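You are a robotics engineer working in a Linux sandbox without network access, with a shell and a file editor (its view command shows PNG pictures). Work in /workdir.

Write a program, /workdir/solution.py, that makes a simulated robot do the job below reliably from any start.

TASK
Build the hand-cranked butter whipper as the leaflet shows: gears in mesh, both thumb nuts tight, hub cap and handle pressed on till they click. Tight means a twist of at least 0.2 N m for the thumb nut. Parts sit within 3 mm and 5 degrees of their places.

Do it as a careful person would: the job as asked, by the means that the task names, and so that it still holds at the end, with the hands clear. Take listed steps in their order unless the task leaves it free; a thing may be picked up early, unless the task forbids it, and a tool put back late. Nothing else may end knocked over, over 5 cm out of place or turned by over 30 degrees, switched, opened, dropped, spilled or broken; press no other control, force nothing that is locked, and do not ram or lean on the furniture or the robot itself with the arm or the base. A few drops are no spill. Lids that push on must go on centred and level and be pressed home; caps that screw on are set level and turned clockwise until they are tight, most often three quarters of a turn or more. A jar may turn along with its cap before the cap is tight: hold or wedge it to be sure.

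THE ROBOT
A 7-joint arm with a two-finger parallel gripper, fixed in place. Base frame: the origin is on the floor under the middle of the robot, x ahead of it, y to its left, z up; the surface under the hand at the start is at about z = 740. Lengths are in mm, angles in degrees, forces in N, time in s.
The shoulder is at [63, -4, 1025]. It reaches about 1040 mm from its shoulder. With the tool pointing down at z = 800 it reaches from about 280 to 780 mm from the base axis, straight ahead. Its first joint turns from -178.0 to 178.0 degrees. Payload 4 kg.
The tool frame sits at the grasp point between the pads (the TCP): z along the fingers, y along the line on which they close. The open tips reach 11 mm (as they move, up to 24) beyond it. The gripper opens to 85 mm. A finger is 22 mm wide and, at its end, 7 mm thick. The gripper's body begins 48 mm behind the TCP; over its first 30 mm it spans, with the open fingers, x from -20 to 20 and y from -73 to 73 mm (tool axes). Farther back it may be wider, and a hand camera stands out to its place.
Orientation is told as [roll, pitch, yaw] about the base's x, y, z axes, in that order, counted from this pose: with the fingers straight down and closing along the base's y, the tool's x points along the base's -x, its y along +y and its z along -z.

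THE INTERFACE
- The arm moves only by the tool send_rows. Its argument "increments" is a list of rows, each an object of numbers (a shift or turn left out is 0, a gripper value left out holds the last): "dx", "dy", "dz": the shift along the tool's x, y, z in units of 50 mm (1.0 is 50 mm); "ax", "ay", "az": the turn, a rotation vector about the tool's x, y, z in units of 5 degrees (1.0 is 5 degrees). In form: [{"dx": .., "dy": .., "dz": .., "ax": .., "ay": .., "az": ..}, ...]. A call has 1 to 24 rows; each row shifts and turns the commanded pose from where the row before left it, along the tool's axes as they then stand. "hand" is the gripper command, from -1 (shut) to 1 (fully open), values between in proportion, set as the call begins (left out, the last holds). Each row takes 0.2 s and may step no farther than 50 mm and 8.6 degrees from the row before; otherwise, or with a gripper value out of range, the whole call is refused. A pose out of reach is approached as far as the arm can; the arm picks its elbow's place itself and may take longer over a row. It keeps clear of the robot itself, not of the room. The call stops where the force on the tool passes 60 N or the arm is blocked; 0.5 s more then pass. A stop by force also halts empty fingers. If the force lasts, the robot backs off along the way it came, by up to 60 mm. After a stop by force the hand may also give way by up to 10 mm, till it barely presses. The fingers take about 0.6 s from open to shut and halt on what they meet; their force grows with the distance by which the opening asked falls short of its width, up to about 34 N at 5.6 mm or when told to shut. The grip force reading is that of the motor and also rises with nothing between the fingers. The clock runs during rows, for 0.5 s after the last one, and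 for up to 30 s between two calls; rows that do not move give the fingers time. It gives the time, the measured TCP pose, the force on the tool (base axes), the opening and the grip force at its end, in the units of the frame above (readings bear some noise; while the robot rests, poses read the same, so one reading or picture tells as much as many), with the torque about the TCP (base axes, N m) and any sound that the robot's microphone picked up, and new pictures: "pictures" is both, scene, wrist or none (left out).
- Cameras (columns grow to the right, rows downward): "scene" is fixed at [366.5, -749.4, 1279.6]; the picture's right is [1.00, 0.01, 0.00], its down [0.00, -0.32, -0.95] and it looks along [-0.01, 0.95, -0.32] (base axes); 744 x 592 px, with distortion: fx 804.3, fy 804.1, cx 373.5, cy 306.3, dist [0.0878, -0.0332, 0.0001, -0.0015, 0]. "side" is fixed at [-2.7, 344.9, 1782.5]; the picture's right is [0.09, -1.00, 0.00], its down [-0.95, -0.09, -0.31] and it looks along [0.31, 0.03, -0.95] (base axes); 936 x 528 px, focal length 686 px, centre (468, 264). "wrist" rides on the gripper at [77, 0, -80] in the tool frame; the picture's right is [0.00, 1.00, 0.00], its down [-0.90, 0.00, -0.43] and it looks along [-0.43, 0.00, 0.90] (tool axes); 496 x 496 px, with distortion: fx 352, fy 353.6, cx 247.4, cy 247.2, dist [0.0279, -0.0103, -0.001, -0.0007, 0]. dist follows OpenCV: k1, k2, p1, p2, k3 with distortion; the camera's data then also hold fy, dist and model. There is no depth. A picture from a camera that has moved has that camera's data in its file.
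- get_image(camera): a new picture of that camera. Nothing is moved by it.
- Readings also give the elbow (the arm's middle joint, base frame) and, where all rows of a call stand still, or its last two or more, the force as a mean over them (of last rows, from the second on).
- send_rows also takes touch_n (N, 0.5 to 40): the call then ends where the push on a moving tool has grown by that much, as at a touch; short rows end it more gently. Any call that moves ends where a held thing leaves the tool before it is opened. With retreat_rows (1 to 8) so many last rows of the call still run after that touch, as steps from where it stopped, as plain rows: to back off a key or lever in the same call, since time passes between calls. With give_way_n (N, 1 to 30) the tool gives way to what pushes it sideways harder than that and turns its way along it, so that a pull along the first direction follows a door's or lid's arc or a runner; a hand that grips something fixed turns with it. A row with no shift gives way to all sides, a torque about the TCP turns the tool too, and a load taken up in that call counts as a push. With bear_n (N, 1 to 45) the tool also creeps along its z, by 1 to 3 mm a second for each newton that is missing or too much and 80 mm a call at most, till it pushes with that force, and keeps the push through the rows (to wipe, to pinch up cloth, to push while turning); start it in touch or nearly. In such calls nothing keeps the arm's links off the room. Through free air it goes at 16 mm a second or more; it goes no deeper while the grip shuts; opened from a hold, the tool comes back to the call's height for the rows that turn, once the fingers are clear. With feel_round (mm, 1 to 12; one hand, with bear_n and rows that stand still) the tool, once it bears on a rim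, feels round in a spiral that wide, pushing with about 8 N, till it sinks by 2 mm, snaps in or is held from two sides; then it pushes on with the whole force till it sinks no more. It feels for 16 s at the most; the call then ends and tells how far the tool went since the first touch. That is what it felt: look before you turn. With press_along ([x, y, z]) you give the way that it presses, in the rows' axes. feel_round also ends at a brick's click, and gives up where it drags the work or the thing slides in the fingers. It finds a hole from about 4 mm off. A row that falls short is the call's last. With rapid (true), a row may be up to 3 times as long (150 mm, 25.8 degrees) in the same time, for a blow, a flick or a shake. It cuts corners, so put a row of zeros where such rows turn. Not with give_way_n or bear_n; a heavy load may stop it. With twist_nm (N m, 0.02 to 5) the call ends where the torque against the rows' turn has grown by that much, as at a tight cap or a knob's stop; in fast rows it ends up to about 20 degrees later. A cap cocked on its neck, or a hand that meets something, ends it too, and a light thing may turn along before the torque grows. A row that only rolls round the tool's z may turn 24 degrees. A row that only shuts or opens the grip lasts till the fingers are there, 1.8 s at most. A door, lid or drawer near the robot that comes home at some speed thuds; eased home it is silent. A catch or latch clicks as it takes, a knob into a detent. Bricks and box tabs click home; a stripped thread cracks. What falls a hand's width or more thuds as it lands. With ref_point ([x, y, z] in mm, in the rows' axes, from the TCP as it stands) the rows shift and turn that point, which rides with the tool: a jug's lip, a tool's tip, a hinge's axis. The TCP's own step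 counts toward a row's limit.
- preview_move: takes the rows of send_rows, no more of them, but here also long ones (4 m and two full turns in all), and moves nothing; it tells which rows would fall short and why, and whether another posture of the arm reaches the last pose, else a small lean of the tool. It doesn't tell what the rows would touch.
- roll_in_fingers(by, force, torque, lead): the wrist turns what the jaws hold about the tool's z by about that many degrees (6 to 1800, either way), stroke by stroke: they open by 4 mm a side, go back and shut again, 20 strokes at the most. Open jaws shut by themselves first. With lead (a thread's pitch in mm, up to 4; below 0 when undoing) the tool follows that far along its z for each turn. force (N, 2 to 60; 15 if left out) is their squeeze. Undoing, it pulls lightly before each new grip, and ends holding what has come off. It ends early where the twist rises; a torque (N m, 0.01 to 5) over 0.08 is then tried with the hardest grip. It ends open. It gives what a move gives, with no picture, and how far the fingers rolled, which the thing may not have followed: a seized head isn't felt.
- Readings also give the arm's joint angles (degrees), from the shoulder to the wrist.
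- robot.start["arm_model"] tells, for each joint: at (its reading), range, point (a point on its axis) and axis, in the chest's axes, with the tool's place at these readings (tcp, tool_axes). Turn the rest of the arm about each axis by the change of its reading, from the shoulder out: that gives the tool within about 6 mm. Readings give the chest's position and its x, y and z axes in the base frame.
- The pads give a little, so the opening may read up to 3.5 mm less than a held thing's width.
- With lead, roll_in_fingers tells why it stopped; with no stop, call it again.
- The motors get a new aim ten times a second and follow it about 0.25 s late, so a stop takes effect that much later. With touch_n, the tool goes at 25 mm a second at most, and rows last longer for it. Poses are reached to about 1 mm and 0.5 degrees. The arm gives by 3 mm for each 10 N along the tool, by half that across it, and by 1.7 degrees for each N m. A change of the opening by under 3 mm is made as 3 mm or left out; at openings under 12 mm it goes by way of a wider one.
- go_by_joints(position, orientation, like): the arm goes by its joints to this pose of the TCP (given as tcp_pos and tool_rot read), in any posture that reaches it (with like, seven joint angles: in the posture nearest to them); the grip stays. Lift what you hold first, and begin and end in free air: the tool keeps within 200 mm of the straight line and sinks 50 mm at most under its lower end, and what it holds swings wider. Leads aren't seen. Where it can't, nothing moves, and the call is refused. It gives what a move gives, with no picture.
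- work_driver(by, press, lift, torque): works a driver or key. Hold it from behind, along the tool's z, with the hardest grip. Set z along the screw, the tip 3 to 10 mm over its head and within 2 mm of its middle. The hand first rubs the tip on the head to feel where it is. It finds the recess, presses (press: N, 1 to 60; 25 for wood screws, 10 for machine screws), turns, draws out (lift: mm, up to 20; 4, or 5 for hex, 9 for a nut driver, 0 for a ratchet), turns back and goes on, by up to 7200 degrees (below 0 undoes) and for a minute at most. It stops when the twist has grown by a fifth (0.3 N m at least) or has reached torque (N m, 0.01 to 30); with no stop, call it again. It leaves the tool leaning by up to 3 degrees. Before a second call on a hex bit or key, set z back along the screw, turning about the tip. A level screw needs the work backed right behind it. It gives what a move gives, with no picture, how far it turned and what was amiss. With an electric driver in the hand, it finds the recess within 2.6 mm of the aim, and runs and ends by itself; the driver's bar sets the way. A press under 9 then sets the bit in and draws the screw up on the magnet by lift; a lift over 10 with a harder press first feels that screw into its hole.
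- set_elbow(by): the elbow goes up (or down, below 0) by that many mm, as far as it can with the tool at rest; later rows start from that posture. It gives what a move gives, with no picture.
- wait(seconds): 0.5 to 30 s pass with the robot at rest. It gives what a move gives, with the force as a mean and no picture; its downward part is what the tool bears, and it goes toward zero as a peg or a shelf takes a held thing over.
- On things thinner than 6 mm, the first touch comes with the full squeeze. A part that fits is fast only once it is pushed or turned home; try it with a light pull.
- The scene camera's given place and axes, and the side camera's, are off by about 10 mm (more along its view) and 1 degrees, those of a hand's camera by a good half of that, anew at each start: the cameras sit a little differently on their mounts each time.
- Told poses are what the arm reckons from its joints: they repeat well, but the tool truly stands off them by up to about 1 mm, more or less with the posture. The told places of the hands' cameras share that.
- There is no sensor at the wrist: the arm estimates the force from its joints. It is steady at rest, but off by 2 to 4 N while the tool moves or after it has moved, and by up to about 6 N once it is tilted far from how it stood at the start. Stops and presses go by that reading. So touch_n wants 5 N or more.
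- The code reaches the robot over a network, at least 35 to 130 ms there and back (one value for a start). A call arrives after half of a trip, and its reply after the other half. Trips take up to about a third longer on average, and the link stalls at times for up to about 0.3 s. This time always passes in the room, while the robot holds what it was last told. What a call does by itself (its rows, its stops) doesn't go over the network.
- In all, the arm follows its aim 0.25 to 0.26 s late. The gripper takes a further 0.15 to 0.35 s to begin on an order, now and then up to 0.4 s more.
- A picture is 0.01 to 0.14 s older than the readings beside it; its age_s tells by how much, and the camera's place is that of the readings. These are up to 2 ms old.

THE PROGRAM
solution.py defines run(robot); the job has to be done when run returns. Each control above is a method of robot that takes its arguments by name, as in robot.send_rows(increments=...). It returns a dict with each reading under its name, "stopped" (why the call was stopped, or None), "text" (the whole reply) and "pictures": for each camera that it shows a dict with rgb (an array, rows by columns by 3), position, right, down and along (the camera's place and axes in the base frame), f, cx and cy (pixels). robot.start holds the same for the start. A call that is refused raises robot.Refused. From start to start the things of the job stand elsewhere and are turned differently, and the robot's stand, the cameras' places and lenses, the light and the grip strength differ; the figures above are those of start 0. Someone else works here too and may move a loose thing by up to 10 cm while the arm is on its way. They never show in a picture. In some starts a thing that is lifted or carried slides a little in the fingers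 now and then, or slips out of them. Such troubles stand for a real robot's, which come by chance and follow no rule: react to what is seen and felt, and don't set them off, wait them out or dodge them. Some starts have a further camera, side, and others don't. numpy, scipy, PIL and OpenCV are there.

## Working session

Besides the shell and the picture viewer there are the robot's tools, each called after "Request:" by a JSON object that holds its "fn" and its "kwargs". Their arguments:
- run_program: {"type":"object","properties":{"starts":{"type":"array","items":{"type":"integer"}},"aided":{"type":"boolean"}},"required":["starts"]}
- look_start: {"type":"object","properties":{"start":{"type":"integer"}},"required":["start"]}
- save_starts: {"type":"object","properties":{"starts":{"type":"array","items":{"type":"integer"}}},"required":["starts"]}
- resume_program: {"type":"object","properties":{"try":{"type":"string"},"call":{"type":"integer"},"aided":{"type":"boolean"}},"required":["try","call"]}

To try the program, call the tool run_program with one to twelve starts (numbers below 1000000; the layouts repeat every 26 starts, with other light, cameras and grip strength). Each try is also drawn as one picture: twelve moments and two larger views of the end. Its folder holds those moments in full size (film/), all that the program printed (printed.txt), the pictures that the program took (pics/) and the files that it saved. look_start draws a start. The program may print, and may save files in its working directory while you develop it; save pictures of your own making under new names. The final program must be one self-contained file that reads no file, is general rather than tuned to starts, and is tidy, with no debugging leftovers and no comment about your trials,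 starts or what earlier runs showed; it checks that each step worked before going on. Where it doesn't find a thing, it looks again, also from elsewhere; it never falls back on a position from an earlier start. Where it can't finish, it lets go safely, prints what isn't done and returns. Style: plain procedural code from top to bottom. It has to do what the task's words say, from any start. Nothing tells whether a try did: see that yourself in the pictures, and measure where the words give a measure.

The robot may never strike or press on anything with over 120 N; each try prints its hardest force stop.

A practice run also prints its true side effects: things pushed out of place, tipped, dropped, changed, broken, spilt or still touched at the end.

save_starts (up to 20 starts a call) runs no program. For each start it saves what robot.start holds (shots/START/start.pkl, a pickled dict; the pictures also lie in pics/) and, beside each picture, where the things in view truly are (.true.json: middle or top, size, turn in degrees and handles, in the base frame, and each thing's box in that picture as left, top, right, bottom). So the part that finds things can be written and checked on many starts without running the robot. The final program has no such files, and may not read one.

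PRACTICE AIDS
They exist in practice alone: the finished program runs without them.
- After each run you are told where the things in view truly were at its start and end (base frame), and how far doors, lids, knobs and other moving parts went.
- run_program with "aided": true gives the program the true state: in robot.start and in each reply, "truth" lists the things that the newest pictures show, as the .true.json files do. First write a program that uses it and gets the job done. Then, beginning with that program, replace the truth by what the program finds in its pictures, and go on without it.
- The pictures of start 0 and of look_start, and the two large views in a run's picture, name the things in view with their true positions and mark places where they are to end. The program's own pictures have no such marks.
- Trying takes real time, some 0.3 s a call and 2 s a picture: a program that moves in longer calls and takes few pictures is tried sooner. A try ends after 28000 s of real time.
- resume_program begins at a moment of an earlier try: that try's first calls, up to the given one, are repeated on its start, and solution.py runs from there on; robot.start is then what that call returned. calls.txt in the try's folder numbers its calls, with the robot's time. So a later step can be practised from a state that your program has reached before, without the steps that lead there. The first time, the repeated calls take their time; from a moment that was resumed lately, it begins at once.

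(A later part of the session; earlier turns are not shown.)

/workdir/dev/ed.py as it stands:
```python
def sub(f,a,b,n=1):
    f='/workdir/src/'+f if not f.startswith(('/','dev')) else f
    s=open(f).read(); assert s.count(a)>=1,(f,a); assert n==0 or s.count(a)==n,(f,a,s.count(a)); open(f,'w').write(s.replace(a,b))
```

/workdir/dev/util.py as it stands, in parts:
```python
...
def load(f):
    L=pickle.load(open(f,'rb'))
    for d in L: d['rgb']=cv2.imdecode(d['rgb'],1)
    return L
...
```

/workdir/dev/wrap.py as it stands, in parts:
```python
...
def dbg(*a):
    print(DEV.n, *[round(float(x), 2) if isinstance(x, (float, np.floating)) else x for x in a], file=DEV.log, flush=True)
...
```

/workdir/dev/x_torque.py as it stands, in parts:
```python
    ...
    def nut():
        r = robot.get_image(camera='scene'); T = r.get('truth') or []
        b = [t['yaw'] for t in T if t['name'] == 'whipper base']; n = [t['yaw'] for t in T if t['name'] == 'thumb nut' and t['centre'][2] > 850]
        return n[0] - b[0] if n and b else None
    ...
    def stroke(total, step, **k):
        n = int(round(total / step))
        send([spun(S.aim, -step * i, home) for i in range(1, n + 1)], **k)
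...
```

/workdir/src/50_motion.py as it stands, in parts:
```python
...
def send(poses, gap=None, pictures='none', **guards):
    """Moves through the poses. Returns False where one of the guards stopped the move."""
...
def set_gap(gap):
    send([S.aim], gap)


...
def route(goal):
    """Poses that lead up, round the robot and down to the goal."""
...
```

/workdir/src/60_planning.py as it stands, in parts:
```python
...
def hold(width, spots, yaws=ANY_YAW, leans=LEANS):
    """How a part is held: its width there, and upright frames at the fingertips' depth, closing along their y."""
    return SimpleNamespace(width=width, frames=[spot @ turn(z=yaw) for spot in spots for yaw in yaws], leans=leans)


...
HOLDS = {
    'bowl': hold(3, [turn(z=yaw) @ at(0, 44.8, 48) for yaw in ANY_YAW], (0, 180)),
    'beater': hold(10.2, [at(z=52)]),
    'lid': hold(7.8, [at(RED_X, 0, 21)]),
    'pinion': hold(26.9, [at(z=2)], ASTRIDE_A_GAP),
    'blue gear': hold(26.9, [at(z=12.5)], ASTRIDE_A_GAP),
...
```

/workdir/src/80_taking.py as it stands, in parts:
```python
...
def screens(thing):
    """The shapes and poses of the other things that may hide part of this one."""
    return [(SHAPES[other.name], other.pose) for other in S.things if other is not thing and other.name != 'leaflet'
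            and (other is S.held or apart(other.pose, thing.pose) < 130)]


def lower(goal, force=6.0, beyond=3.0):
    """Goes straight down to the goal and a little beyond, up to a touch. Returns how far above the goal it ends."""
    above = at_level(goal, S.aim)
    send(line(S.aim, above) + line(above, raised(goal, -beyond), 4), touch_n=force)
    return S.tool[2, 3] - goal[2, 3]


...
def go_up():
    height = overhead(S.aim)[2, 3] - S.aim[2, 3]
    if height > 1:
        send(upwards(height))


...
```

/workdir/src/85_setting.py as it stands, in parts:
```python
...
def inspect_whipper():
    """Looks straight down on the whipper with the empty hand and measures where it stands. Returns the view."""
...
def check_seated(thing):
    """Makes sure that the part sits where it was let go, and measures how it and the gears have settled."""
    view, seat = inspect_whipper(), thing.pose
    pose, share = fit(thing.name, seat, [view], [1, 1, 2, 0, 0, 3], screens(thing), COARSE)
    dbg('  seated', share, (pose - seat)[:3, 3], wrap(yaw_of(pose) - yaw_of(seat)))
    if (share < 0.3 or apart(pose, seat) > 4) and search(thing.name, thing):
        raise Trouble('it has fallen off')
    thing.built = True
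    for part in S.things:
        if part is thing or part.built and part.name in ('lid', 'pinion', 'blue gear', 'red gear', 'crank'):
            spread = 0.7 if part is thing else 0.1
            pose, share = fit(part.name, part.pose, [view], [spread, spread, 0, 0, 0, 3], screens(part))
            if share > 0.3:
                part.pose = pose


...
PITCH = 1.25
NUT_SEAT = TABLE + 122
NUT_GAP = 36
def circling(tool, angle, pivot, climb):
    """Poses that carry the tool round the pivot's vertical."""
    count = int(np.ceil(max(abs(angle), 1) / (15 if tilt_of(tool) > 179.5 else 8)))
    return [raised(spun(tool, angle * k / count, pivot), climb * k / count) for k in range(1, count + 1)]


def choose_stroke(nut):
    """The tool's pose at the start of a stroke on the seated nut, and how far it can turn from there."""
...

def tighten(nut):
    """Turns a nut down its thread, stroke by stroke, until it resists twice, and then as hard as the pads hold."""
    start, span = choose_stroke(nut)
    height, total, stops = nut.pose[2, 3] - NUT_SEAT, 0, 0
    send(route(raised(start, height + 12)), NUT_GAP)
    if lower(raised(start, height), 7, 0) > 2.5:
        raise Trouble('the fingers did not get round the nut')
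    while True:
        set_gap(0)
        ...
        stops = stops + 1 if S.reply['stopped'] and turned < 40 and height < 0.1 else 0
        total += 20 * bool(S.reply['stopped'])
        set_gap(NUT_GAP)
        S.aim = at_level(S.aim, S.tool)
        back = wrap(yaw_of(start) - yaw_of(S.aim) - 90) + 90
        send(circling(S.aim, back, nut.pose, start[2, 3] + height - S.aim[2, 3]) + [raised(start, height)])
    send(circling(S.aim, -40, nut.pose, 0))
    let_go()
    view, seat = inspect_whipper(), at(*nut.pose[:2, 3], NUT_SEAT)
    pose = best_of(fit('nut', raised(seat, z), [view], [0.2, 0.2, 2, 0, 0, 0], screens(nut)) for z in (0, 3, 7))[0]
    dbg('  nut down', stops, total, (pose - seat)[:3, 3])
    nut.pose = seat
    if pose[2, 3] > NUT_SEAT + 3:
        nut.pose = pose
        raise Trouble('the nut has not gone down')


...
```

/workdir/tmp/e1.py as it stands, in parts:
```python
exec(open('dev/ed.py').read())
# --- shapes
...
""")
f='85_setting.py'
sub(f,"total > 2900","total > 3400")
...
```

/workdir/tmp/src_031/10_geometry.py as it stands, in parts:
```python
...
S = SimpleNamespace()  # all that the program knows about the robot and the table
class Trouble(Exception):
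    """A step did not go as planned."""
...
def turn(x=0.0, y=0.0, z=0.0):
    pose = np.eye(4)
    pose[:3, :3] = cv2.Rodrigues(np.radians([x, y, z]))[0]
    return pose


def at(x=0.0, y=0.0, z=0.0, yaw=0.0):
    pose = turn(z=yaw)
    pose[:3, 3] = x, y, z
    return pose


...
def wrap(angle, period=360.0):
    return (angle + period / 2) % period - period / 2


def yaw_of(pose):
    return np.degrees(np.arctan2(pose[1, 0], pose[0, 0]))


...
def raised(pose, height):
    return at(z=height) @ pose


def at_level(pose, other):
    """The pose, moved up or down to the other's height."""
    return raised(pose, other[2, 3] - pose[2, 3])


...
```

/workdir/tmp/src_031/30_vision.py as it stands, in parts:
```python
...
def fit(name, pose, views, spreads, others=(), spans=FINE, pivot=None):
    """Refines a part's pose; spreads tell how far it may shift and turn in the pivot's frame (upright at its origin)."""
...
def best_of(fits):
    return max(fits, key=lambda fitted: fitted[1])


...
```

```bash
cd /workdir && cat tmp/c2.py; cat dev/wrap.py; cat dev/end.py; cat dev/build.sh; cat src/20_shapes.py
```

```text
exec(open('/workdir/dev/lab.py').read())
for r in sys.argv[1:]:
    V=load_run(r); S.mount=V[-1].mount; print(r)
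    for i,v in enumerate(V[:-3]):
        T={t['name']:t for t in v.truth or []}; w=V[i+1]
        c=[p for n,p,b in w.things if n=='crank' and b]
        if c and 'crank arm' in T and v.tool[2,3]>890 and apart(v.tool,c[0])<110:
            oth=[(SHAPES[m],p) for m,p,b in w.things if m not in('crank','leaflet') and b]
            if v.held: oth.append((SHAPES[v.held[0]],v.tool@v.held[1]))
            F=[fit('crank',spun(c[0],a,c[0]),[v],[.1,.1,0,0,0,3],oth) for a in (-9,-6,-3,0,3,6,9)]
            b=best_of(F); print('  ',i,v.held[0] if v.held else '', 'best err %.1f'%wrap(yaw_of(b[0])-T['crank arm']['yaw']),' '.join('%.0f:%.2f'%(wrap(yaw_of(p)-T['crank arm']['yaw']),s) for p,s in F))


# ================================================================ DEV ONLY
import pickle, time, traceback
np.set_printoptions(precision=1, suppress=True, linewidth=170)
DEV = SimpleNamespace(shots=[], trace=[], n=0, truth=[], log=open('log.txt', 'w'), t0=time.time())
NAMES={'whipper base':'base','whipper bowl':'bowl','geared lid':'lid','bridge bar':'bar','wire beater':'beater','brass pinion':'pinion','blue double gear':'blue gear','red crank gear':'red gear','crank arm':'crank','black spacer sleeve':'sleeve','thumb nut':'nut','black hub cap':'cap','wooden crank handle':'handle','whipper leaflet':'leaflet'}
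def dbg(*a):
    print(DEV.n, *[round(float(x), 2) if isinstance(x, (float, np.floating)) else x for x in a], file=DEV.log, flush=True)
_note, _look, _run = note, look, run
def note(reply):
    DEV.n += 1
    if reply.get('truth'): DEV.truth = reply['truth']
    if reply.get('stopped') and "row's line" not in reply['stopped'] and 'torque grew' not in reply['stopped']: dbg('   STOPPED', reply['stopped'][:110])
    if 'out of reach' in reply['text']: dbg('   REACH', [l for l in reply['text'].split('\n') if 'reach' in l][0][:150], reply['tcp_pos'], reply['joint angles'])
    if reply.get('heard'): dbg('   heard', reply['heard'])
    DEV.trace.append({k: reply.get(k) for k in ('clock', 'tcp_pos', 'tool_rot', 'joint angles', 'contact_force', 'ft_torque', 'finger_gap', 'grasp_force', 'stopped')})
    _note(reply)
def look(poses=(), gap=None):
    v = _look(poses, gap); r = S.reply
    d = {k: r[k] for k in ('tcp_pos', 'tool_rot', 'finger_gap', 'joint angles')}; d.update(r['pictures']['wrist'])
    d.update(tag=f'c{DEV.n}', truth=r.get('truth'), tool=v.tool, mount=S.mount, held=(S.held.name, S.held.grip) if S.held else None,
             things=[(t.name, t.pose, t.built) for t in S.things])
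    d['rgb'] = cv2.imencode('.png', d['rgb'])[1]; DEV.shots.append(d); v.index = len(DEV.shots) - 1
    return v
def run(robot):
    DEV.n = -1
    try:
        _run(robot)
        if any(t.name == 'handle' and t.built for t in S.things): side_views()
    except Exception: print(traceback.format_exc()[-1500:])
    finally:
        pickle.dump(DEV.trace, open('trace.pkl', 'wb')); pickle.dump(DEV.shots, open('shots.pkl', 'wb')); print('calls', DEV.n, 'pics', len(DEV.shots), 'real', round(time.time() - DEV.t0), 'clock', S.reply['clock'])
_build = build
def build(step):
    k = [i for i, s in enumerate(ALL_STEPS) if s is step][0]
    state = {a: b for a, b in vars(S).items() if a not in ('robot', 'reply')}
    pickle.dump((k, state), open(f'state_{DEV.n}.pkl', 'wb')); dbg('==== STEP', k, step.name, 'clock', S.reply['clock'])
    _build(step)
ALL_STEPS = list(STEPS)
def side_views():
    c = built('crank').pose @ at(25, 0, 5); ob = obstacles_of(S.things); dbg('==== SIDE', len(DEV.shots))
    for side in (90, -90):
        P = [at(*c[:3, 3], yaw_of(c) + side + d) @ DOWN @ turn(y=lean) @ at(z=-75) for lean in (-35, -20) for d in (-20, 0, 20)]
        cost = lambda p: strain(p, 40) + crowding(ob, p, hand_points(85))
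        p = min(P, key=cost)
        if cost(p) < 100: look(route(p), 85)
    go_up()
import sys,pickle,glob,re
for r in sys.argv[1:]:
    L=pickle.load(open(r+'/shots.pkl','rb')); T=L[-1]['truth'] or []
    log=open(r+'/log.txt').read()
    print(r[5:], {t['name'].split()[-1]+t['name'][0]:t['tilt'] for t in T if t.get('tilt') and 'leaflet' not in t['name']}, 'snaps',log.count('heard snap'),'pops',log.count('pop'), 'thud',log.count('thud'), re.findall(r'nut down (\d) ([\d]+)\S* \[.*?(\S+)\s*\]',log), 'lowered>0',len(re.findall(r'lowered [1-9]',log)))
#!/bin/bash
# dev/build.sh [final | extra dev files...]
cd /workdir
if [ "$1" = final ]; then cat src/*.py | grep -v '^ *dbg(' > solution.py; else cat src/*.py "$@" dev/wrap.py > solution.py; fi
python -m py_compile solution.py && wc -l solution.py


# ---------------------------------------------------------------- shapes of the parts

def ring(radii, angles, x=0.0, y=0.0):
    return np.column_stack([x + radii * np.cos(np.radians(angles)), y + radii * np.sin(np.radians(angles))])


def circle(r, x=0.0, y=0.0):
    return ring(r, np.arange(0, 360, 5.0), x, y)


def hexagon(flats):
    return ring(flats / np.sqrt(3), np.arange(30, 390, 60.0))


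def hull(*outlines):
    return cv2.convexHull(np.vstack(outlines).astype(np.float32))[:, 0].astype(float)


def teeth(count, root, tip):
    radii = np.array([root, (root + tip) / 2, tip, tip, (root + tip) / 2, root])
    sides = np.array([-1.55, -1.3, -0.65, 0.65, 1.3, 1.55])
    return np.vstack([ring(radii, k * 360 / count + np.degrees(sides / radii)) for k in range(count)])


def lid_outline():
    ear = ring(13.0, np.arange(-90, 91, 10.0), 68)
    half = np.vstack([ear, ring(52.0, np.linspace(14.5, 165.5, 60))])
    return np.vstack([half, -half])


def along(points):
    """Points about 1 mm apart on a polyline, and its direction at each."""
    lengths = np.r_[0, np.cumsum(norm(np.diff(points, axis=0), axis=1))]
    count = max(1, round(lengths[-1]))
    where = (np.arange(count) + 0.5) * lengths[-1] / count
    spots = [np.column_stack([np.interp(where + d, lengths, c) for c in points.T]) for d in (0, -0.3, 0.3)]
    return spots[0], unit(spots[2] - spots[1])


def loop(outline, z, weight=1.0, side=1):
    """Edge rows (point, direction, way out of the solid, weight) of a level anticlockwise outline."""
    points, ways = along(np.column_stack([np.vstack([outline, outline[:1]]), np.full(len(outline) + 1, z)]))
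    outs = side * np.cross(ways, [0, 0, 1]) + [0, 0, 1]
    return np.column_stack([points, ways, outs, np.full(len(points), weight)])


def piece(edges=(), flanks=(), slabs=()):
    return SimpleNamespace(edges=list(edges), flanks=list(flanks), slabs=list(slabs))


def plate(outline, z0, z1, foot=0.4):
    return piece([loop(outline, z1)] + [loop(outline, z0, foot)] * (foot > 0), slabs=[(outline, z0, z1, 1)])


def hole(outline, z0, z1):
    return piece([loop(outline, z1, side=-1)], slabs=[(outline, z0, z1, 0)])


def lathe(profile, rims, x=0.0, y=0.0):
    """A turned solid with the profile [(r, z), ...]; rims gives the weights of the profile's sharp corners."""
    points, ways = along(np.array(profile, float))
    points, ways = points[ways[:, 1] > 0.2], ways[ways[:, 1] > 0.2]
    flanks = [[x, y, z, 0, 0, 1, r, dr / dz] for (r, z), (dr, dz) in zip(points, ways)]
    edges = [loop(circle(profile[k][0], x, y), profile[k][1], weight) for k, weight in rims.items()]
    return piece(edges, [np.array(flanks)], [(circle(r, x, y), z - 0.5, z + 0.5, 1) for r, z in points])


def wire(corners, r):
    points, ways = along(corners)
    return piece(flanks=[np.column_stack([points, ways, np.full(len(points), r), np.zeros(len(points))])])


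def shape(*pieces):
    """Joins pieces into sharp edges, round flanks and a grid of solid millimetre cubes."""
    edges = np.vstack([e for p in pieces for e in p.edges])
    flanks = np.vstack([np.zeros((0, 8))] + [f for p in pieces for f in p.flanks])
    slabs = [s for p in pieces for s in p.slabs]
    corners = np.vstack([s[0] for s in slabs])
    low = np.floor(np.r_[corners.min(0), min(s[1] for s in slabs)]) - 2
    high = np.ceil(np.r_[corners.max(0), max(s[2] for s in slabs)]) + 2
    solid = np.zeros((high - low).astype(int), bool)
    for outline, z0, z1, filled in slabs:
        fine = np.zeros((solid.shape[0] * 5, solid.shape[1] * 5), np.uint8)
        cv2.fillPoly(fine, [np.int32(np.round((outline - low[:2])[:, ::-1] * 5 - 0.5))], 1)
        solid[fine[2::5, 2::5] > 0, int(z0 - low[2] + 0.5):int(z1 - low[2] + 0.5)] = filled
    skin = solid & ~(np.roll(solid, -1, 2) & np.roll(solid, 1, 2) & np.roll(solid, 1, 0) & np.roll(solid, -1, 0)
                     & np.roll(solid, 1, 1) & np.roll(solid, -1, 1))
    wires = flanks[flanks[:, 6] < 2, :3]
    return SimpleNamespace(edges=edges, flanks=flanks, solid=solid, low=low,
                           skin=np.vstack([np.argwhere(skin) + low + 0.5, wires]))


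def board(width, length, lean):
    """A sheet that stands on the x axis and leans back towards +y."""
    edges = loop(np.array([[-1, 0], [1, 0], [1, 2], [-1, 2]]) * [width / 2, length / 2], 0)
    skin = np.dstack(np.meshgrid(np.arange(-width / 2, width / 2, 3), np.arange(0, length, 3), 0.0)).reshape(-1, 3)
    slope = turn(x=90 - lean)
    edges[:, :9] = apply(slope, edges[:, :9].reshape(-1, 3)).reshape(-1, 9)
    return SimpleNamespace(edges=edges, flanks=np.zeros((0, 8)), solid=None, skin=apply(slope, skin))


POST_X = 68.0
RED_X = 23.25
BLUE_XY = (5.0, 35.6)
CRANK_LENGTH = 49.5


def post(x):
    return lathe([(7, 14), (7, 84.3), (3.9, 84.3), (3.9, 132.5), (2.9, 134)], {1: 1, 3: 0.3, 4: 0.7}, x)


def beater_loop(angle, r, top):
    corners = [[7, 0, 2.7], [r - 4, 0, 2.7], [r, 0, 6.7], [r, 0, top - 4], [r - 4, 0, top], [5, 0, top + 4.7]]
    return wire(apply(turn(z=angle), np.array(corners, float)), 1.1)


LID_PINS = (lathe([(7, 6), (7, 19), (3.9, 19), (3.9, 38), (2.3, 40)], {0: 0.3, 1: 0.5, 4: 0.5}, RED_X),
            lathe([(3.9, 6), (3.9, 29), (2.3, 31)], {0: 0.3, 2: 0.5}, *BLUE_XY))

SHAPES = {
    'base': shape(plate(hull(*[circle(23, x, y) for x in (-64.7, 64.7) for y in (-32.8, 32.8)]), 1, 13.3),
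                  plate(circle(51.2), 13, 18.7, 0), hole(circle(46.7), 14, 18.7), post(-POST_X), post(POST_X)),
    'bowl': shape(lathe([(46, 0), (46, 70)], {0: 0.3, 1: 1}), hole(circle(43.6), 3, 70),
                  lathe([(3.7, 3), (3.7, 21.5), (2.3, 23)], {2: 0.3})),
    'beater': shape(lathe([(7, 0), (7, 20), (5.1, 22), (5.1, 69.5)], {3: 0.3}), plate(hexagon(7.8), 69.5, 78, 0),
                    plate(hexagon(5.2), 78, 80, 0), *[beater_loop(a, 36, 40.2) for a in (60, 180, 300)],
                    *[beater_loop(a, 27, 29.3) for a in (0, 120, 240)]),
    'lid': shape(plate(lid_outline(), 0, 6), hole(circle(5.6), 0, 6), hole(circle(4.4, -POST_X), 0, 6),
                 hole(circle(4.4, POST_X), 0, 6), *LID_PINS),
    'pinion': shape(plate(teeth(12, 9.3, 13.7), 0, 10), hole(hexagon(8.4), 0, 10)),
    'blue gear': shape(plate(teeth(24, 21.1, 25.5), 0, 10), plate(teeth(12, 9.3, 13.7), 10, 23, 0),
                       hole(circle(4.1), 0, 23)),
    'red gear': shape(plate(teeth(28, 25.1, 29.5), 0, 10), lathe([(9, 10), (9, 35)], {1: 0.5}),
                      plate(hexagon(13), 35, 45, 0), lathe([(3.7, 45), (3.7, 53), (2.7, 54)], {2: 0.5})),
    'sleeve': shape(lathe([(8.5, 0), (8.5, 26)], {0: 0.7, 1: 1}), hole(circle(4.3), 0, 25.3)),
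    'bar': shape(plate(hull(circle(14, -POST_X), circle(14, POST_X)), 0, 6), hole(circle(9.5, RED_X), 0, 6),
                 hole(circle(4.3, -POST_X), 0, 6), hole(circle(4.3, POST_X), 0, 6)),
    'nut': shape(lathe([(13.4, 0), (13.4, 13)], {0: 0.5, 1: 1}), hole(circle(4.3), 0, 13)),
    'crank': shape(plate(hull(circle(13), circle(9, CRANK_LENGTH)), 0, 10), hole(hexagon(13.3), 0, 10),
                   lathe([(3.9, 10), (3.9, 24.5), (2.7, 26)], {0: 0.3, 2: 0.5}, CRANK_LENGTH)),
    'cap': shape(lathe([(10, 0), (10, 10.7), (8.5, 12.3), (5, 13)], {0: 0.7, 1: 1})),
    'handle': shape(lathe([(8.9, 0), (8.9, 7.7), (13, 16.3), (13, 29.3), (9, 33.5), (5.5, 35)],
                          {0: 1, 2: 0.3, 3: 0.3})),
    'leaflet': board(402, 308, 31),
    # From afar a gear's teeth blur into a circle.
    'pinion blur': shape(plate(circle(12), 0, 10), hole(circle(4.4), 0, 10)),
    'blue gear blur': shape(plate(circle(24), 0, 10), plate(circle(11.5), 10, 23, 0), hole(circle(4.1), 0, 23)),
    'red gear blur': shape(plate(circle(28), 0, 10), lathe([(9, 10), (9, 35)], {1: 0.5})),
    # A detail tells apart the turns at which a part's outline is the same.
    'pinion detail': shape(hole(hexagon(8.4), 9, 10)),
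    'red gear detail': shape(plate(hexagon(13), 35, 45, 0.7)),
    'lid detail': shape(*LID_PINS),
    'bar detail': shape(hole(circle(9.5, RED_X), 5, 6)),
}

# The bounds of each material's tone (brightness, redness, yellowness) against the table's.
STEEL = (-0.9, -0.08, -0.15), (0.7, 0.16, 0.33)
BRASS = (-1.3, -0.12, 0.17), (0.7, 0.55, 2.2)
BLACK = (-2.2, -0.12, -0.2), (-0.35, 0.17, 0.22)
CREAM = (-0.25, -0.05, 0.08), (0.8, 0.2, 0.55)
BLUE = (-1.4, -0.55, -1.1), (0.1, -0.03, -0.2)
RED = (-1.3, 0.5, 0.25), (0.2, 1.5, 1.2)
WOOD = (-0.9, 0.22, 0.3), (0.1, 0.52, 0.85)
PAPER = (-0.25, -0.05, 0.0), (0.7, 0.12, 0.2)

ON_REST = at(z=12)
LYING = {name: at(z=r) @ turn(y=90) @ at(z=-height / 2)
         for name, r, height in (('handle', 13, 35), ('sleeve', 8.5, 26), ('cap', 10, 13), ('nut', 13.4, 13))}


def kind(tones, least, period, stances=(at(),), turns=(0,), teeth=0):
    """How a thing looks.

    least: the share of its edges that must show from afar. period: the turn after which it looks the same (0 if
    round). stances: the ways in which it may lie. turns: those after which it looks much the same.
    """
    return SimpleNamespace(tones=np.array(tones), least=least, period=period, stances=stances, turns=turns, teeth=teeth)


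KINDS = {
    'bowl': kind(STEEL, 0.31, 0),
    'beater': kind(STEEL, 0.36, 120, turns=(0, 60)),
    'lid': kind(CREAM, 0.5, 360, (at(), ON_REST)),
    'pinion': kind(BRASS, 0.38, 60, turns=np.arange(0, 30, 7.5), teeth=12),
    'blue gear': kind(BLUE, 0.33, 30, turns=np.arange(0, 30, 3.75), teeth=24),
    'red gear': kind(RED, 0.33, 180, turns=np.arange(0, 12, 3.2), teeth=28),
    'sleeve': kind(BLACK, 0.57, 0, (at(), LYING['sleeve'])),
    'bar': kind(STEEL, 0.58, 360, (at(), ON_REST)),
    'nut': kind(BRASS, 0.58, 0, (at(), LYING['nut'])),
    'crank': kind(STEEL, 0.42, 360, (at(-22),)),
    'cap': kind(BLACK, 0.54, 0, (at(), LYING['cap']), (0, 180)),
    'handle': kind(WOOD, 0.45, 0, (at(), LYING['handle']), (0, 40, 140, 180, 220, 320)),
    'leaflet': kind(PAPER, 0.33, 360, (at(z=2),)),
}
```

```bash
cd /workdir && cat > tmp/e2.py <<'EOF'
import sys,pickle
for r in sys.argv[1:]:
    L=pickle.load(open(r+'/shots.pkl','rb')); seq=[]
    for v in L:
        T={t['name']:t for t in v['truth'] or []}
        if 'crank arm' in T and 'whipper base' in T and T['crank arm']['centre'][2]>880 and not (v['held'] and v['held'][0]=='crank'):
            seq.append(round((T['crank arm']['yaw']-T['whipper base']['yaw']+90)%180-90))
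    print(r[5:],seq)
EOF
python tmp/e2.py runs/031* runs/032*; python dev/end.py runs/032*
```

```text
031_start100 [0, 0, 0, 0, 0, -2, -2, -2, -2, -2, -2, -2, -2]
031_start102 [0, 0, 0, 0, 0, -1, -1, -1, -1, -1, -1, -1, -1, -1, -1, 0, 0]
031_start103 [1, 1, 1, 1, 1, 1, 2, 2, 2, 2, 2, 2, 2, 2, 2, 2, 2, 2, 2, 2, 2, 2, 2, 2]
031_start79 [-3, -3, -3, -3, -3, -3, -3, -3, -3, -3, -3, -3, -3]
031_start83 [-1, -1, -1, -1, -1, -2, -2, -2, -2, -2, -2, -1, -2]
031_start87 [0, 0, 0, 0, 0, 0, 0, 0, 0, 0, 0, 0, -2, -2]
031_start89 [-1, -1, -1, -1, -1, -1, -2, -2, -2, -2, -2, -2, -2, -2, -2, -2, -2]
031_start90 [0, 0, 0, 0, 0, 0, -1, -1, -1, -1, -1, -1, -1, -1, -1, -1, -1, -1, -1, -1, -1, -1, -1, -1, -1, -1, -1, -1, -1, -1, -1, -1, -1, -1, -1, -1, -1, -1, -1, -1]
032_start106 [0, 0, 0, 0, 0, -1, -2, -2, -2, -2, -2, -2, -2, -2]
032_start108 [-1, -1, -1, -1, -1, -1, 0, 0, 0, 0, 0, -1, -1, 0, 0]
032_start111 [1, 1, 1, 1, 1, 2, 3, 3, 3, 3, 3, 2, 2, 2, 2]
032_start116 [0, 0, 0, 0, 0, 0, 0, 0, 0, 0, 0, 0, 0, 0, 0, 0, 0, 0, 0, 0, 1, 1, 1]
032_start117 [1, 1, 1, 1, 1, 1, 2, 2, 2, 2, 2, 2, 1, 1, 1]
032_start118 [0, 0, 0, 0, 0, -1, -1, -1, -1, -1, -1, -1, -1, -1, -1]
032_start123 [-3, -3, -3, -3, -3, -4, -5, -5, -5, -5, -5, -5, -5, -5, -5, -5, -5, -5, -5, -5, -4, -4, -4, -4, -4, -4, -4, -4, -4, -4, -4, -4, -2, -1, -1, -1]
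032_start127 [0, 0, 0, 0, 0, 0, 0, 0, 0, 0, 0, 0, 0, 0, 0]
032_start106 {'gearr': 1, 'armc': 5, 'capb': 1, 'handlew': 5} snaps 2 pops 0 thud 0 [('2', '2295', '-0.'), ('2', '2223', '0.8')] lowered>0 6
032_start108 {'gearr': 3, 'armc': 4, 'capb': 3, 'handlew': 4} snaps 2 pops 0 thud 0 [('2', '2274', '0.2'), ('2', '2227', '1.3')] lowered>0 1
032_start111 {'gearr': 2, 'armc': 4, 'capb': 2, 'handlew': 4} snaps 2 pops 0 thud 0 [('2', '2237', '-0.2'), ('2', '2245', '0.1')] lowered>0 0
032_start116 {'gearr': 3, 'armc': 5, 'capb': 3, 'handlew': 5} snaps 2 pops 0 thud 0 [('2', '2234', '0.1'), ('2', '2303', '0.1')] lowered>0 2
032_start117 {'gearr': 3, 'armc': 5, 'capb': 3, 'handlew': 5} snaps 2 pops 0 thud 0 [('2', '2382', '0.9'), ('2', '2333', '0.')] lowered>0 0
032_start118 {'gearr': 3, 'armc': 5, 'capb': 3, 'handlew': 5} snaps 2 pops 0 thud 0 [('2', '2396', '-0.6'), ('2', '2231', '-0.3')] lowered>0 0
032_start123 {'beaterw': 1, 'gearr': 2, 'armc': 4, 'capb': 2, 'handlew': 4} snaps 2 pops 0 thud 0 [('2', '2242', '0.2'), ('2', '2308', '0.5')] lowered>0 39
032_start127 {'armc': 5, 'handlew': 5} snaps 2 pops 0 thud 0 [('2', '2244', '-0.'), ('2', '2231', '0.7')] lowered>0 0
```

```bash
cd /workdir
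python - <<'EOF'
exec(open('dev/ed.py').read())
s=open('src/85_setting.py').read()
a=s.index('def tighten(nut):'); b=s.index("    view, seat = inspect_whipper(), at(*nut.pose[:2, 3], NUT_SEAT)")
new='''def stroke(nut, start, span, **guards):
    """Grips the nut, turns it clockwise, lets go and turns back. Returns how far it went, and whether it resisted."""
    set_gap(0)
    if abs(S.reply['finger_gap'] - HOLDS['nut'].width) > 2.5:
        raise Trouble('the fingers did not close on the nut')
    S.squeeze, height = S.reply['grasp_force'], nut.pose[2, 3] - NUT_SEAT
    resisted = not send(circling(S.aim, -span, nut.pose, -min(height, PITCH * span / 360) - 0.3), **guards)
    turned = wrap(yaw_of(start) - yaw_of(S.tool) - 90) + 90
    dbg('  stroke', resisted, turned, 'z', (S.tool - raised(start, height))[:3, 3], S.reply['contact_force'], S.squeeze, S.reply['finger_gap'], S.reply['clock'])
    height = max(0, height - PITCH * turned / 360)
    nut.pose = at(*nut.pose[:2, 3], NUT_SEAT + height)
    set_gap(NUT_GAP)
    S.aim, again = at_level(S.aim, S.tool), raised(start, height)
    back = wrap(yaw_of(start) - yaw_of(S.aim) - 90) + 90
    send(circling(S.aim, back, nut.pose, again[2, 3] - S.aim[2, 3]) + [again])
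    return turned, resisted


def tighten(nut):
    """Turns a nut down its thread until it resists twice, and then as hard as the pads hold."""
    start, span = choose_stroke(nut)
    first = raised(start, nut.pose[2, 3] - NUT_SEAT)
    send(route(raised(first, 12)), NUT_GAP)
    if lower(first, 7, 0) > 2.5:
        raise Trouble('the fingers did not get round the nut')
    total, stops = 0, 0
    while stops < 2 and total < 3400:
        turned, resisted = stroke(nut, start, span, twist_nm=0.25)
        total += turned + 20 * resisted
        stops = stops + 1 if resisted and turned < 40 and nut.pose[2, 3] < NUT_SEAT + 0.1 else 0
    for _ in range(1 if S.squeeze > 32 else 4):  # a weak grip slips early, and each stroke draws the nut a little on
        stroke(nut, start, 45)
    go_up()
'''
s=s[:a]+new+s[b:]
open('src/85_setting.py','w').write(s)
sub('85_setting.py',"""            spread = 0.7 if part is thing else 0.1
            pose, share = fit(part.name, part.pose, [view], [spread, spread, 0, 0, 0, 3], screens(part))
""","""            spread = 0.7 if part is thing else 0.1
            turns = range(-9, 10, 3) if part.name == 'crank' else [0]  # its edges are easily taken for the bar's
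            pose, share = best_of(fit(part.name, part.pose @ turn(z=angle), [view], [spread, spread, 0, 0, 0, 3],
                                      screens(part)) for angle in turns)
""")
EOF
sed -i 's/part.pose @ turn(z=angle), \[view\]/spun(part.pose, angle, part.pose), [view]/' src/85_setting.py; grep -n "spun(part.pose" -A2 src/85_setting.py; grep -n "stroke" runs/032_start118/log.txt | head -60 | cut -c1-150
```

```text
137:            pose, share = best_of(fit(part.name, spun(part.pose, angle, part.pose), [view], [spread, spread, 0, 0, 0, 3],
138-                                      screens(part)) for angle in turns)
139-            if share > 0.3:
115:134   stroke plan (np.float64(44.99826551453656), np.float64(16.0), np.float64(67.83893139916209), 120)
116:138   stroke False 120.34 120.34 z [-4.6  4.6 -0.3] [0.5, 2.9, 0.7] -0.02 25.9 367.9
117:142   stroke False 120.24 240.57 z [-5.1  4.6 -1.3] [-1.7, 6.9, 1.1] -0.16 25.9 379.0
118:146   stroke False 120.04 360.61 z [-6.   4.6 -0.8] [0.5, 5.0, 0.9] -0.18 25.9 389.5
119:150   stroke False 119.84 480.44 z [-6.2  4.7 -2.1] [-1.4, 7.1, -2.4] -0.21 25.9 400.5
120:154   stroke False 120.04 600.48 z [-6.3  4.7 -0.9] [-2.1, 7.2, 0.5] -0.15 25.9 410.6
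121:158   stroke False 119.94 720.42 z [-6.1  4.9 -2.3] [-1.0, 7.3, -2.7] -0.25 25.9 421.1
122:162   stroke True 103.64 824.05 z [-5.9  3.5 -1.4] [-1.5, 1.2, -0.8] -0.11 25.9 432.7
123:166   stroke False 119.94 963.99 z [-6.2  5.1 -0.9] [-0.8, 5.1, -1.3] -0.04 26.7 443.6
124:170   stroke False 120.04 1084.02 z [-5.8  5.  -1.7] [1.9, 6.2, 0.0] -0.16 26.7 453.5
125:174   stroke False 119.94 1203.96 z [-5.7  5.2 -0.7] [-0.7, 4.7, 0.8] -0.02 26.7 464.1
126:178   stroke False 119.94 1323.9 z [-6.1  5.1 -2.2] [-0.3, 6.8, -0.2] -0.13 26.7 475.8
127:182   stroke False 120.04 1443.93 z [-5.7  5.2 -1.3] [-1.0, 7.9, 0.8] -0.16 26.7 487.0
128:186   stroke True 48.04 1491.97 z [-3.4 -0.  -2.3] [0.6, 3.4, 0.2] 0.02 26.7 496.4
129:190   stroke True 41.64 1553.6 z [-2.6 -0.1 -0.1] [-1.0, 1.3, 0.0] 0.06 26.5 502.9
130:194   stroke True 46.24 1619.84 z [-3.2  0.2  0.6] [-0.8, 1.3, -0.9] 0.11 26.7 509.6
131:198   stroke True 19.54 1659.38 z [-0.8 -0.2  0. ] [-0.8, 2.7, -0.6] -0.05 26.5 515.1
132:202   stroke False 120.04 1799.41 z [-7.   5.5 -0.4] [-0.8, 4.5, 0.8] -0.16 26.7 522.5
133:206   stroke True 72.24 1871.65 z [-5.7  1.  -1.5] [-0.4, 0.6, -1.5] 0.19 26.7 532.1
134:210   stroke False 119.64 2011.28 z [-6.9  5.6 -0.3] [-3.5, 4.7, -2.3] -0.16 25.9 542.0
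135:214   stroke False 119.84 2131.12 z [-7.7  5.7 -1. ] [-2.8, 7.9, 1.6] -0.19 25.9 553.2
136:218   stroke False 119.64 2250.76 z [-8.5  6.  -2.3] [-2.7, 8.5, -0.8] -0.15 25.9 565.0
137:222   stroke True 40.84 2291.59 z [-3.6 -0.4 -1.3] [0.0, 1.4, -0.2] -0.11 25.9 573.4
138:226   stroke True 24.14 2335.73 z [-1.9 -0.3 -0.5] [-0.3, 2.5, -0.7] -0.03 25.9 579.3
139:230   stroke True 20.64 2376.36 z [-1.7 -0.1 -0.4] [0.8, 0.7, 0.5] -0.13 25.9 585.2
154:248   stroke plan (np.float64(24.013944320572968), np.float64(0.0), np.float64(89.99999999999999), 180)
155:252   stroke False 180.28 180.28 z [ 0.2  1.3 -0.3] [3.6, 4.8, 1.2] 0.02 26.5 632.6
156:256   stroke False 180.18 360.47 z [ 0.2  1.4 -1.2] [1.8, 4.4, 1.5] -0.06 26.5 642.0
157:260   stroke False 180.08 540.55 z [ 0.2  1.3 -0. ] [3.5, 5.1, -0.4] -0.09 26.5 651.0
158:264   stroke False 180.18 720.73 z [-0.2  1.5 -0.9] [1.8, 4.7, 2.7] -0.12 25.9 660.9
159:268   stroke False 180.08 900.82 z [ 0.1  1.2 -1.3] [3.8, 2.3, 0.7] -0.13 25.9 671.2
160:272   stroke False 179.98 1080.8 z [ 0.4  1.1 -1.2] [2.8, 3.7, 0.2] -0.04 25.9 680.7
161:276   stroke False 180.38 1261.18 z [ 0.3  0.9 -0. ] [1.5, 4.6, 0.5] -0.03 25.9 689.9
162:280   stroke False 180.18 1441.37 z [0.3 0.7 0.2] [2.4, 3.2, 0.5] -0.11 25.9 698.8
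163:284   stroke False 180.18 1621.55 z [0.7 0.6 0.2] [1.8, 2.6, 1.3] -0.16 25.9 707.6
164:288   stroke False 180.28 1801.83 z [ 0.3  0.8 -0.8] [3.1, 3.0, 0.0] -0.06 25.9 716.5
165:292   stroke False 180.08 1981.92 z [ 0.5  0.8 -0.2] [3.6, 3.4, 0.3] -0.06 25.9 726.0
166:296   stroke False 179.98 2161.9 z [0.1 0.8 0.8] [2.6, 2.3, 1.0] -0.1 25.9 735.9
167:300   stroke True 11.88 2173.78 z [ 0.5  0.1 -0.5] [-0.2, 0.8, -2.4] -0.3 25.9 742.6
168:304   stroke True 17.38 2211.17 z [-0.1  0.8 -0.6] [-0.4, 2.2, -0.6] -0.09 26.5 746.8
```

```bash
cd /workdir && python - <<'EOF'
exec(open('dev/ed.py').read())
sub('85_setting.py',"""    total, stops = 0, 0
    while stops < 2 and total < 3400:
        turned, resisted = stroke(nut, start, span, twist_nm=0.25)
        total += turned + 20 * resisted
        stops = stops + 1 if resisted and turned < 40 and nut.pose[2, 3] < NUT_SEAT + 0.1 else 0
""","""    left, stops = (nut.pose[2, 3] - NUT_SEAT) / PITCH * 360 + 60, 0
    while stops < 2 and left > -1200:
        turned, resisted = stroke(nut, start, span, twist_nm=0.25)
        left -= max(turned, 30)
        stops = stops + 1 if resisted and turned < 40 and left < 0 else 0
""")
sub('85_setting.py',"dbg('  nut down', stops, total,","dbg('  nut down', stops, int(2162 - left),")
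EOF
dev/build.sh
```

```text
1625 solution.py
```

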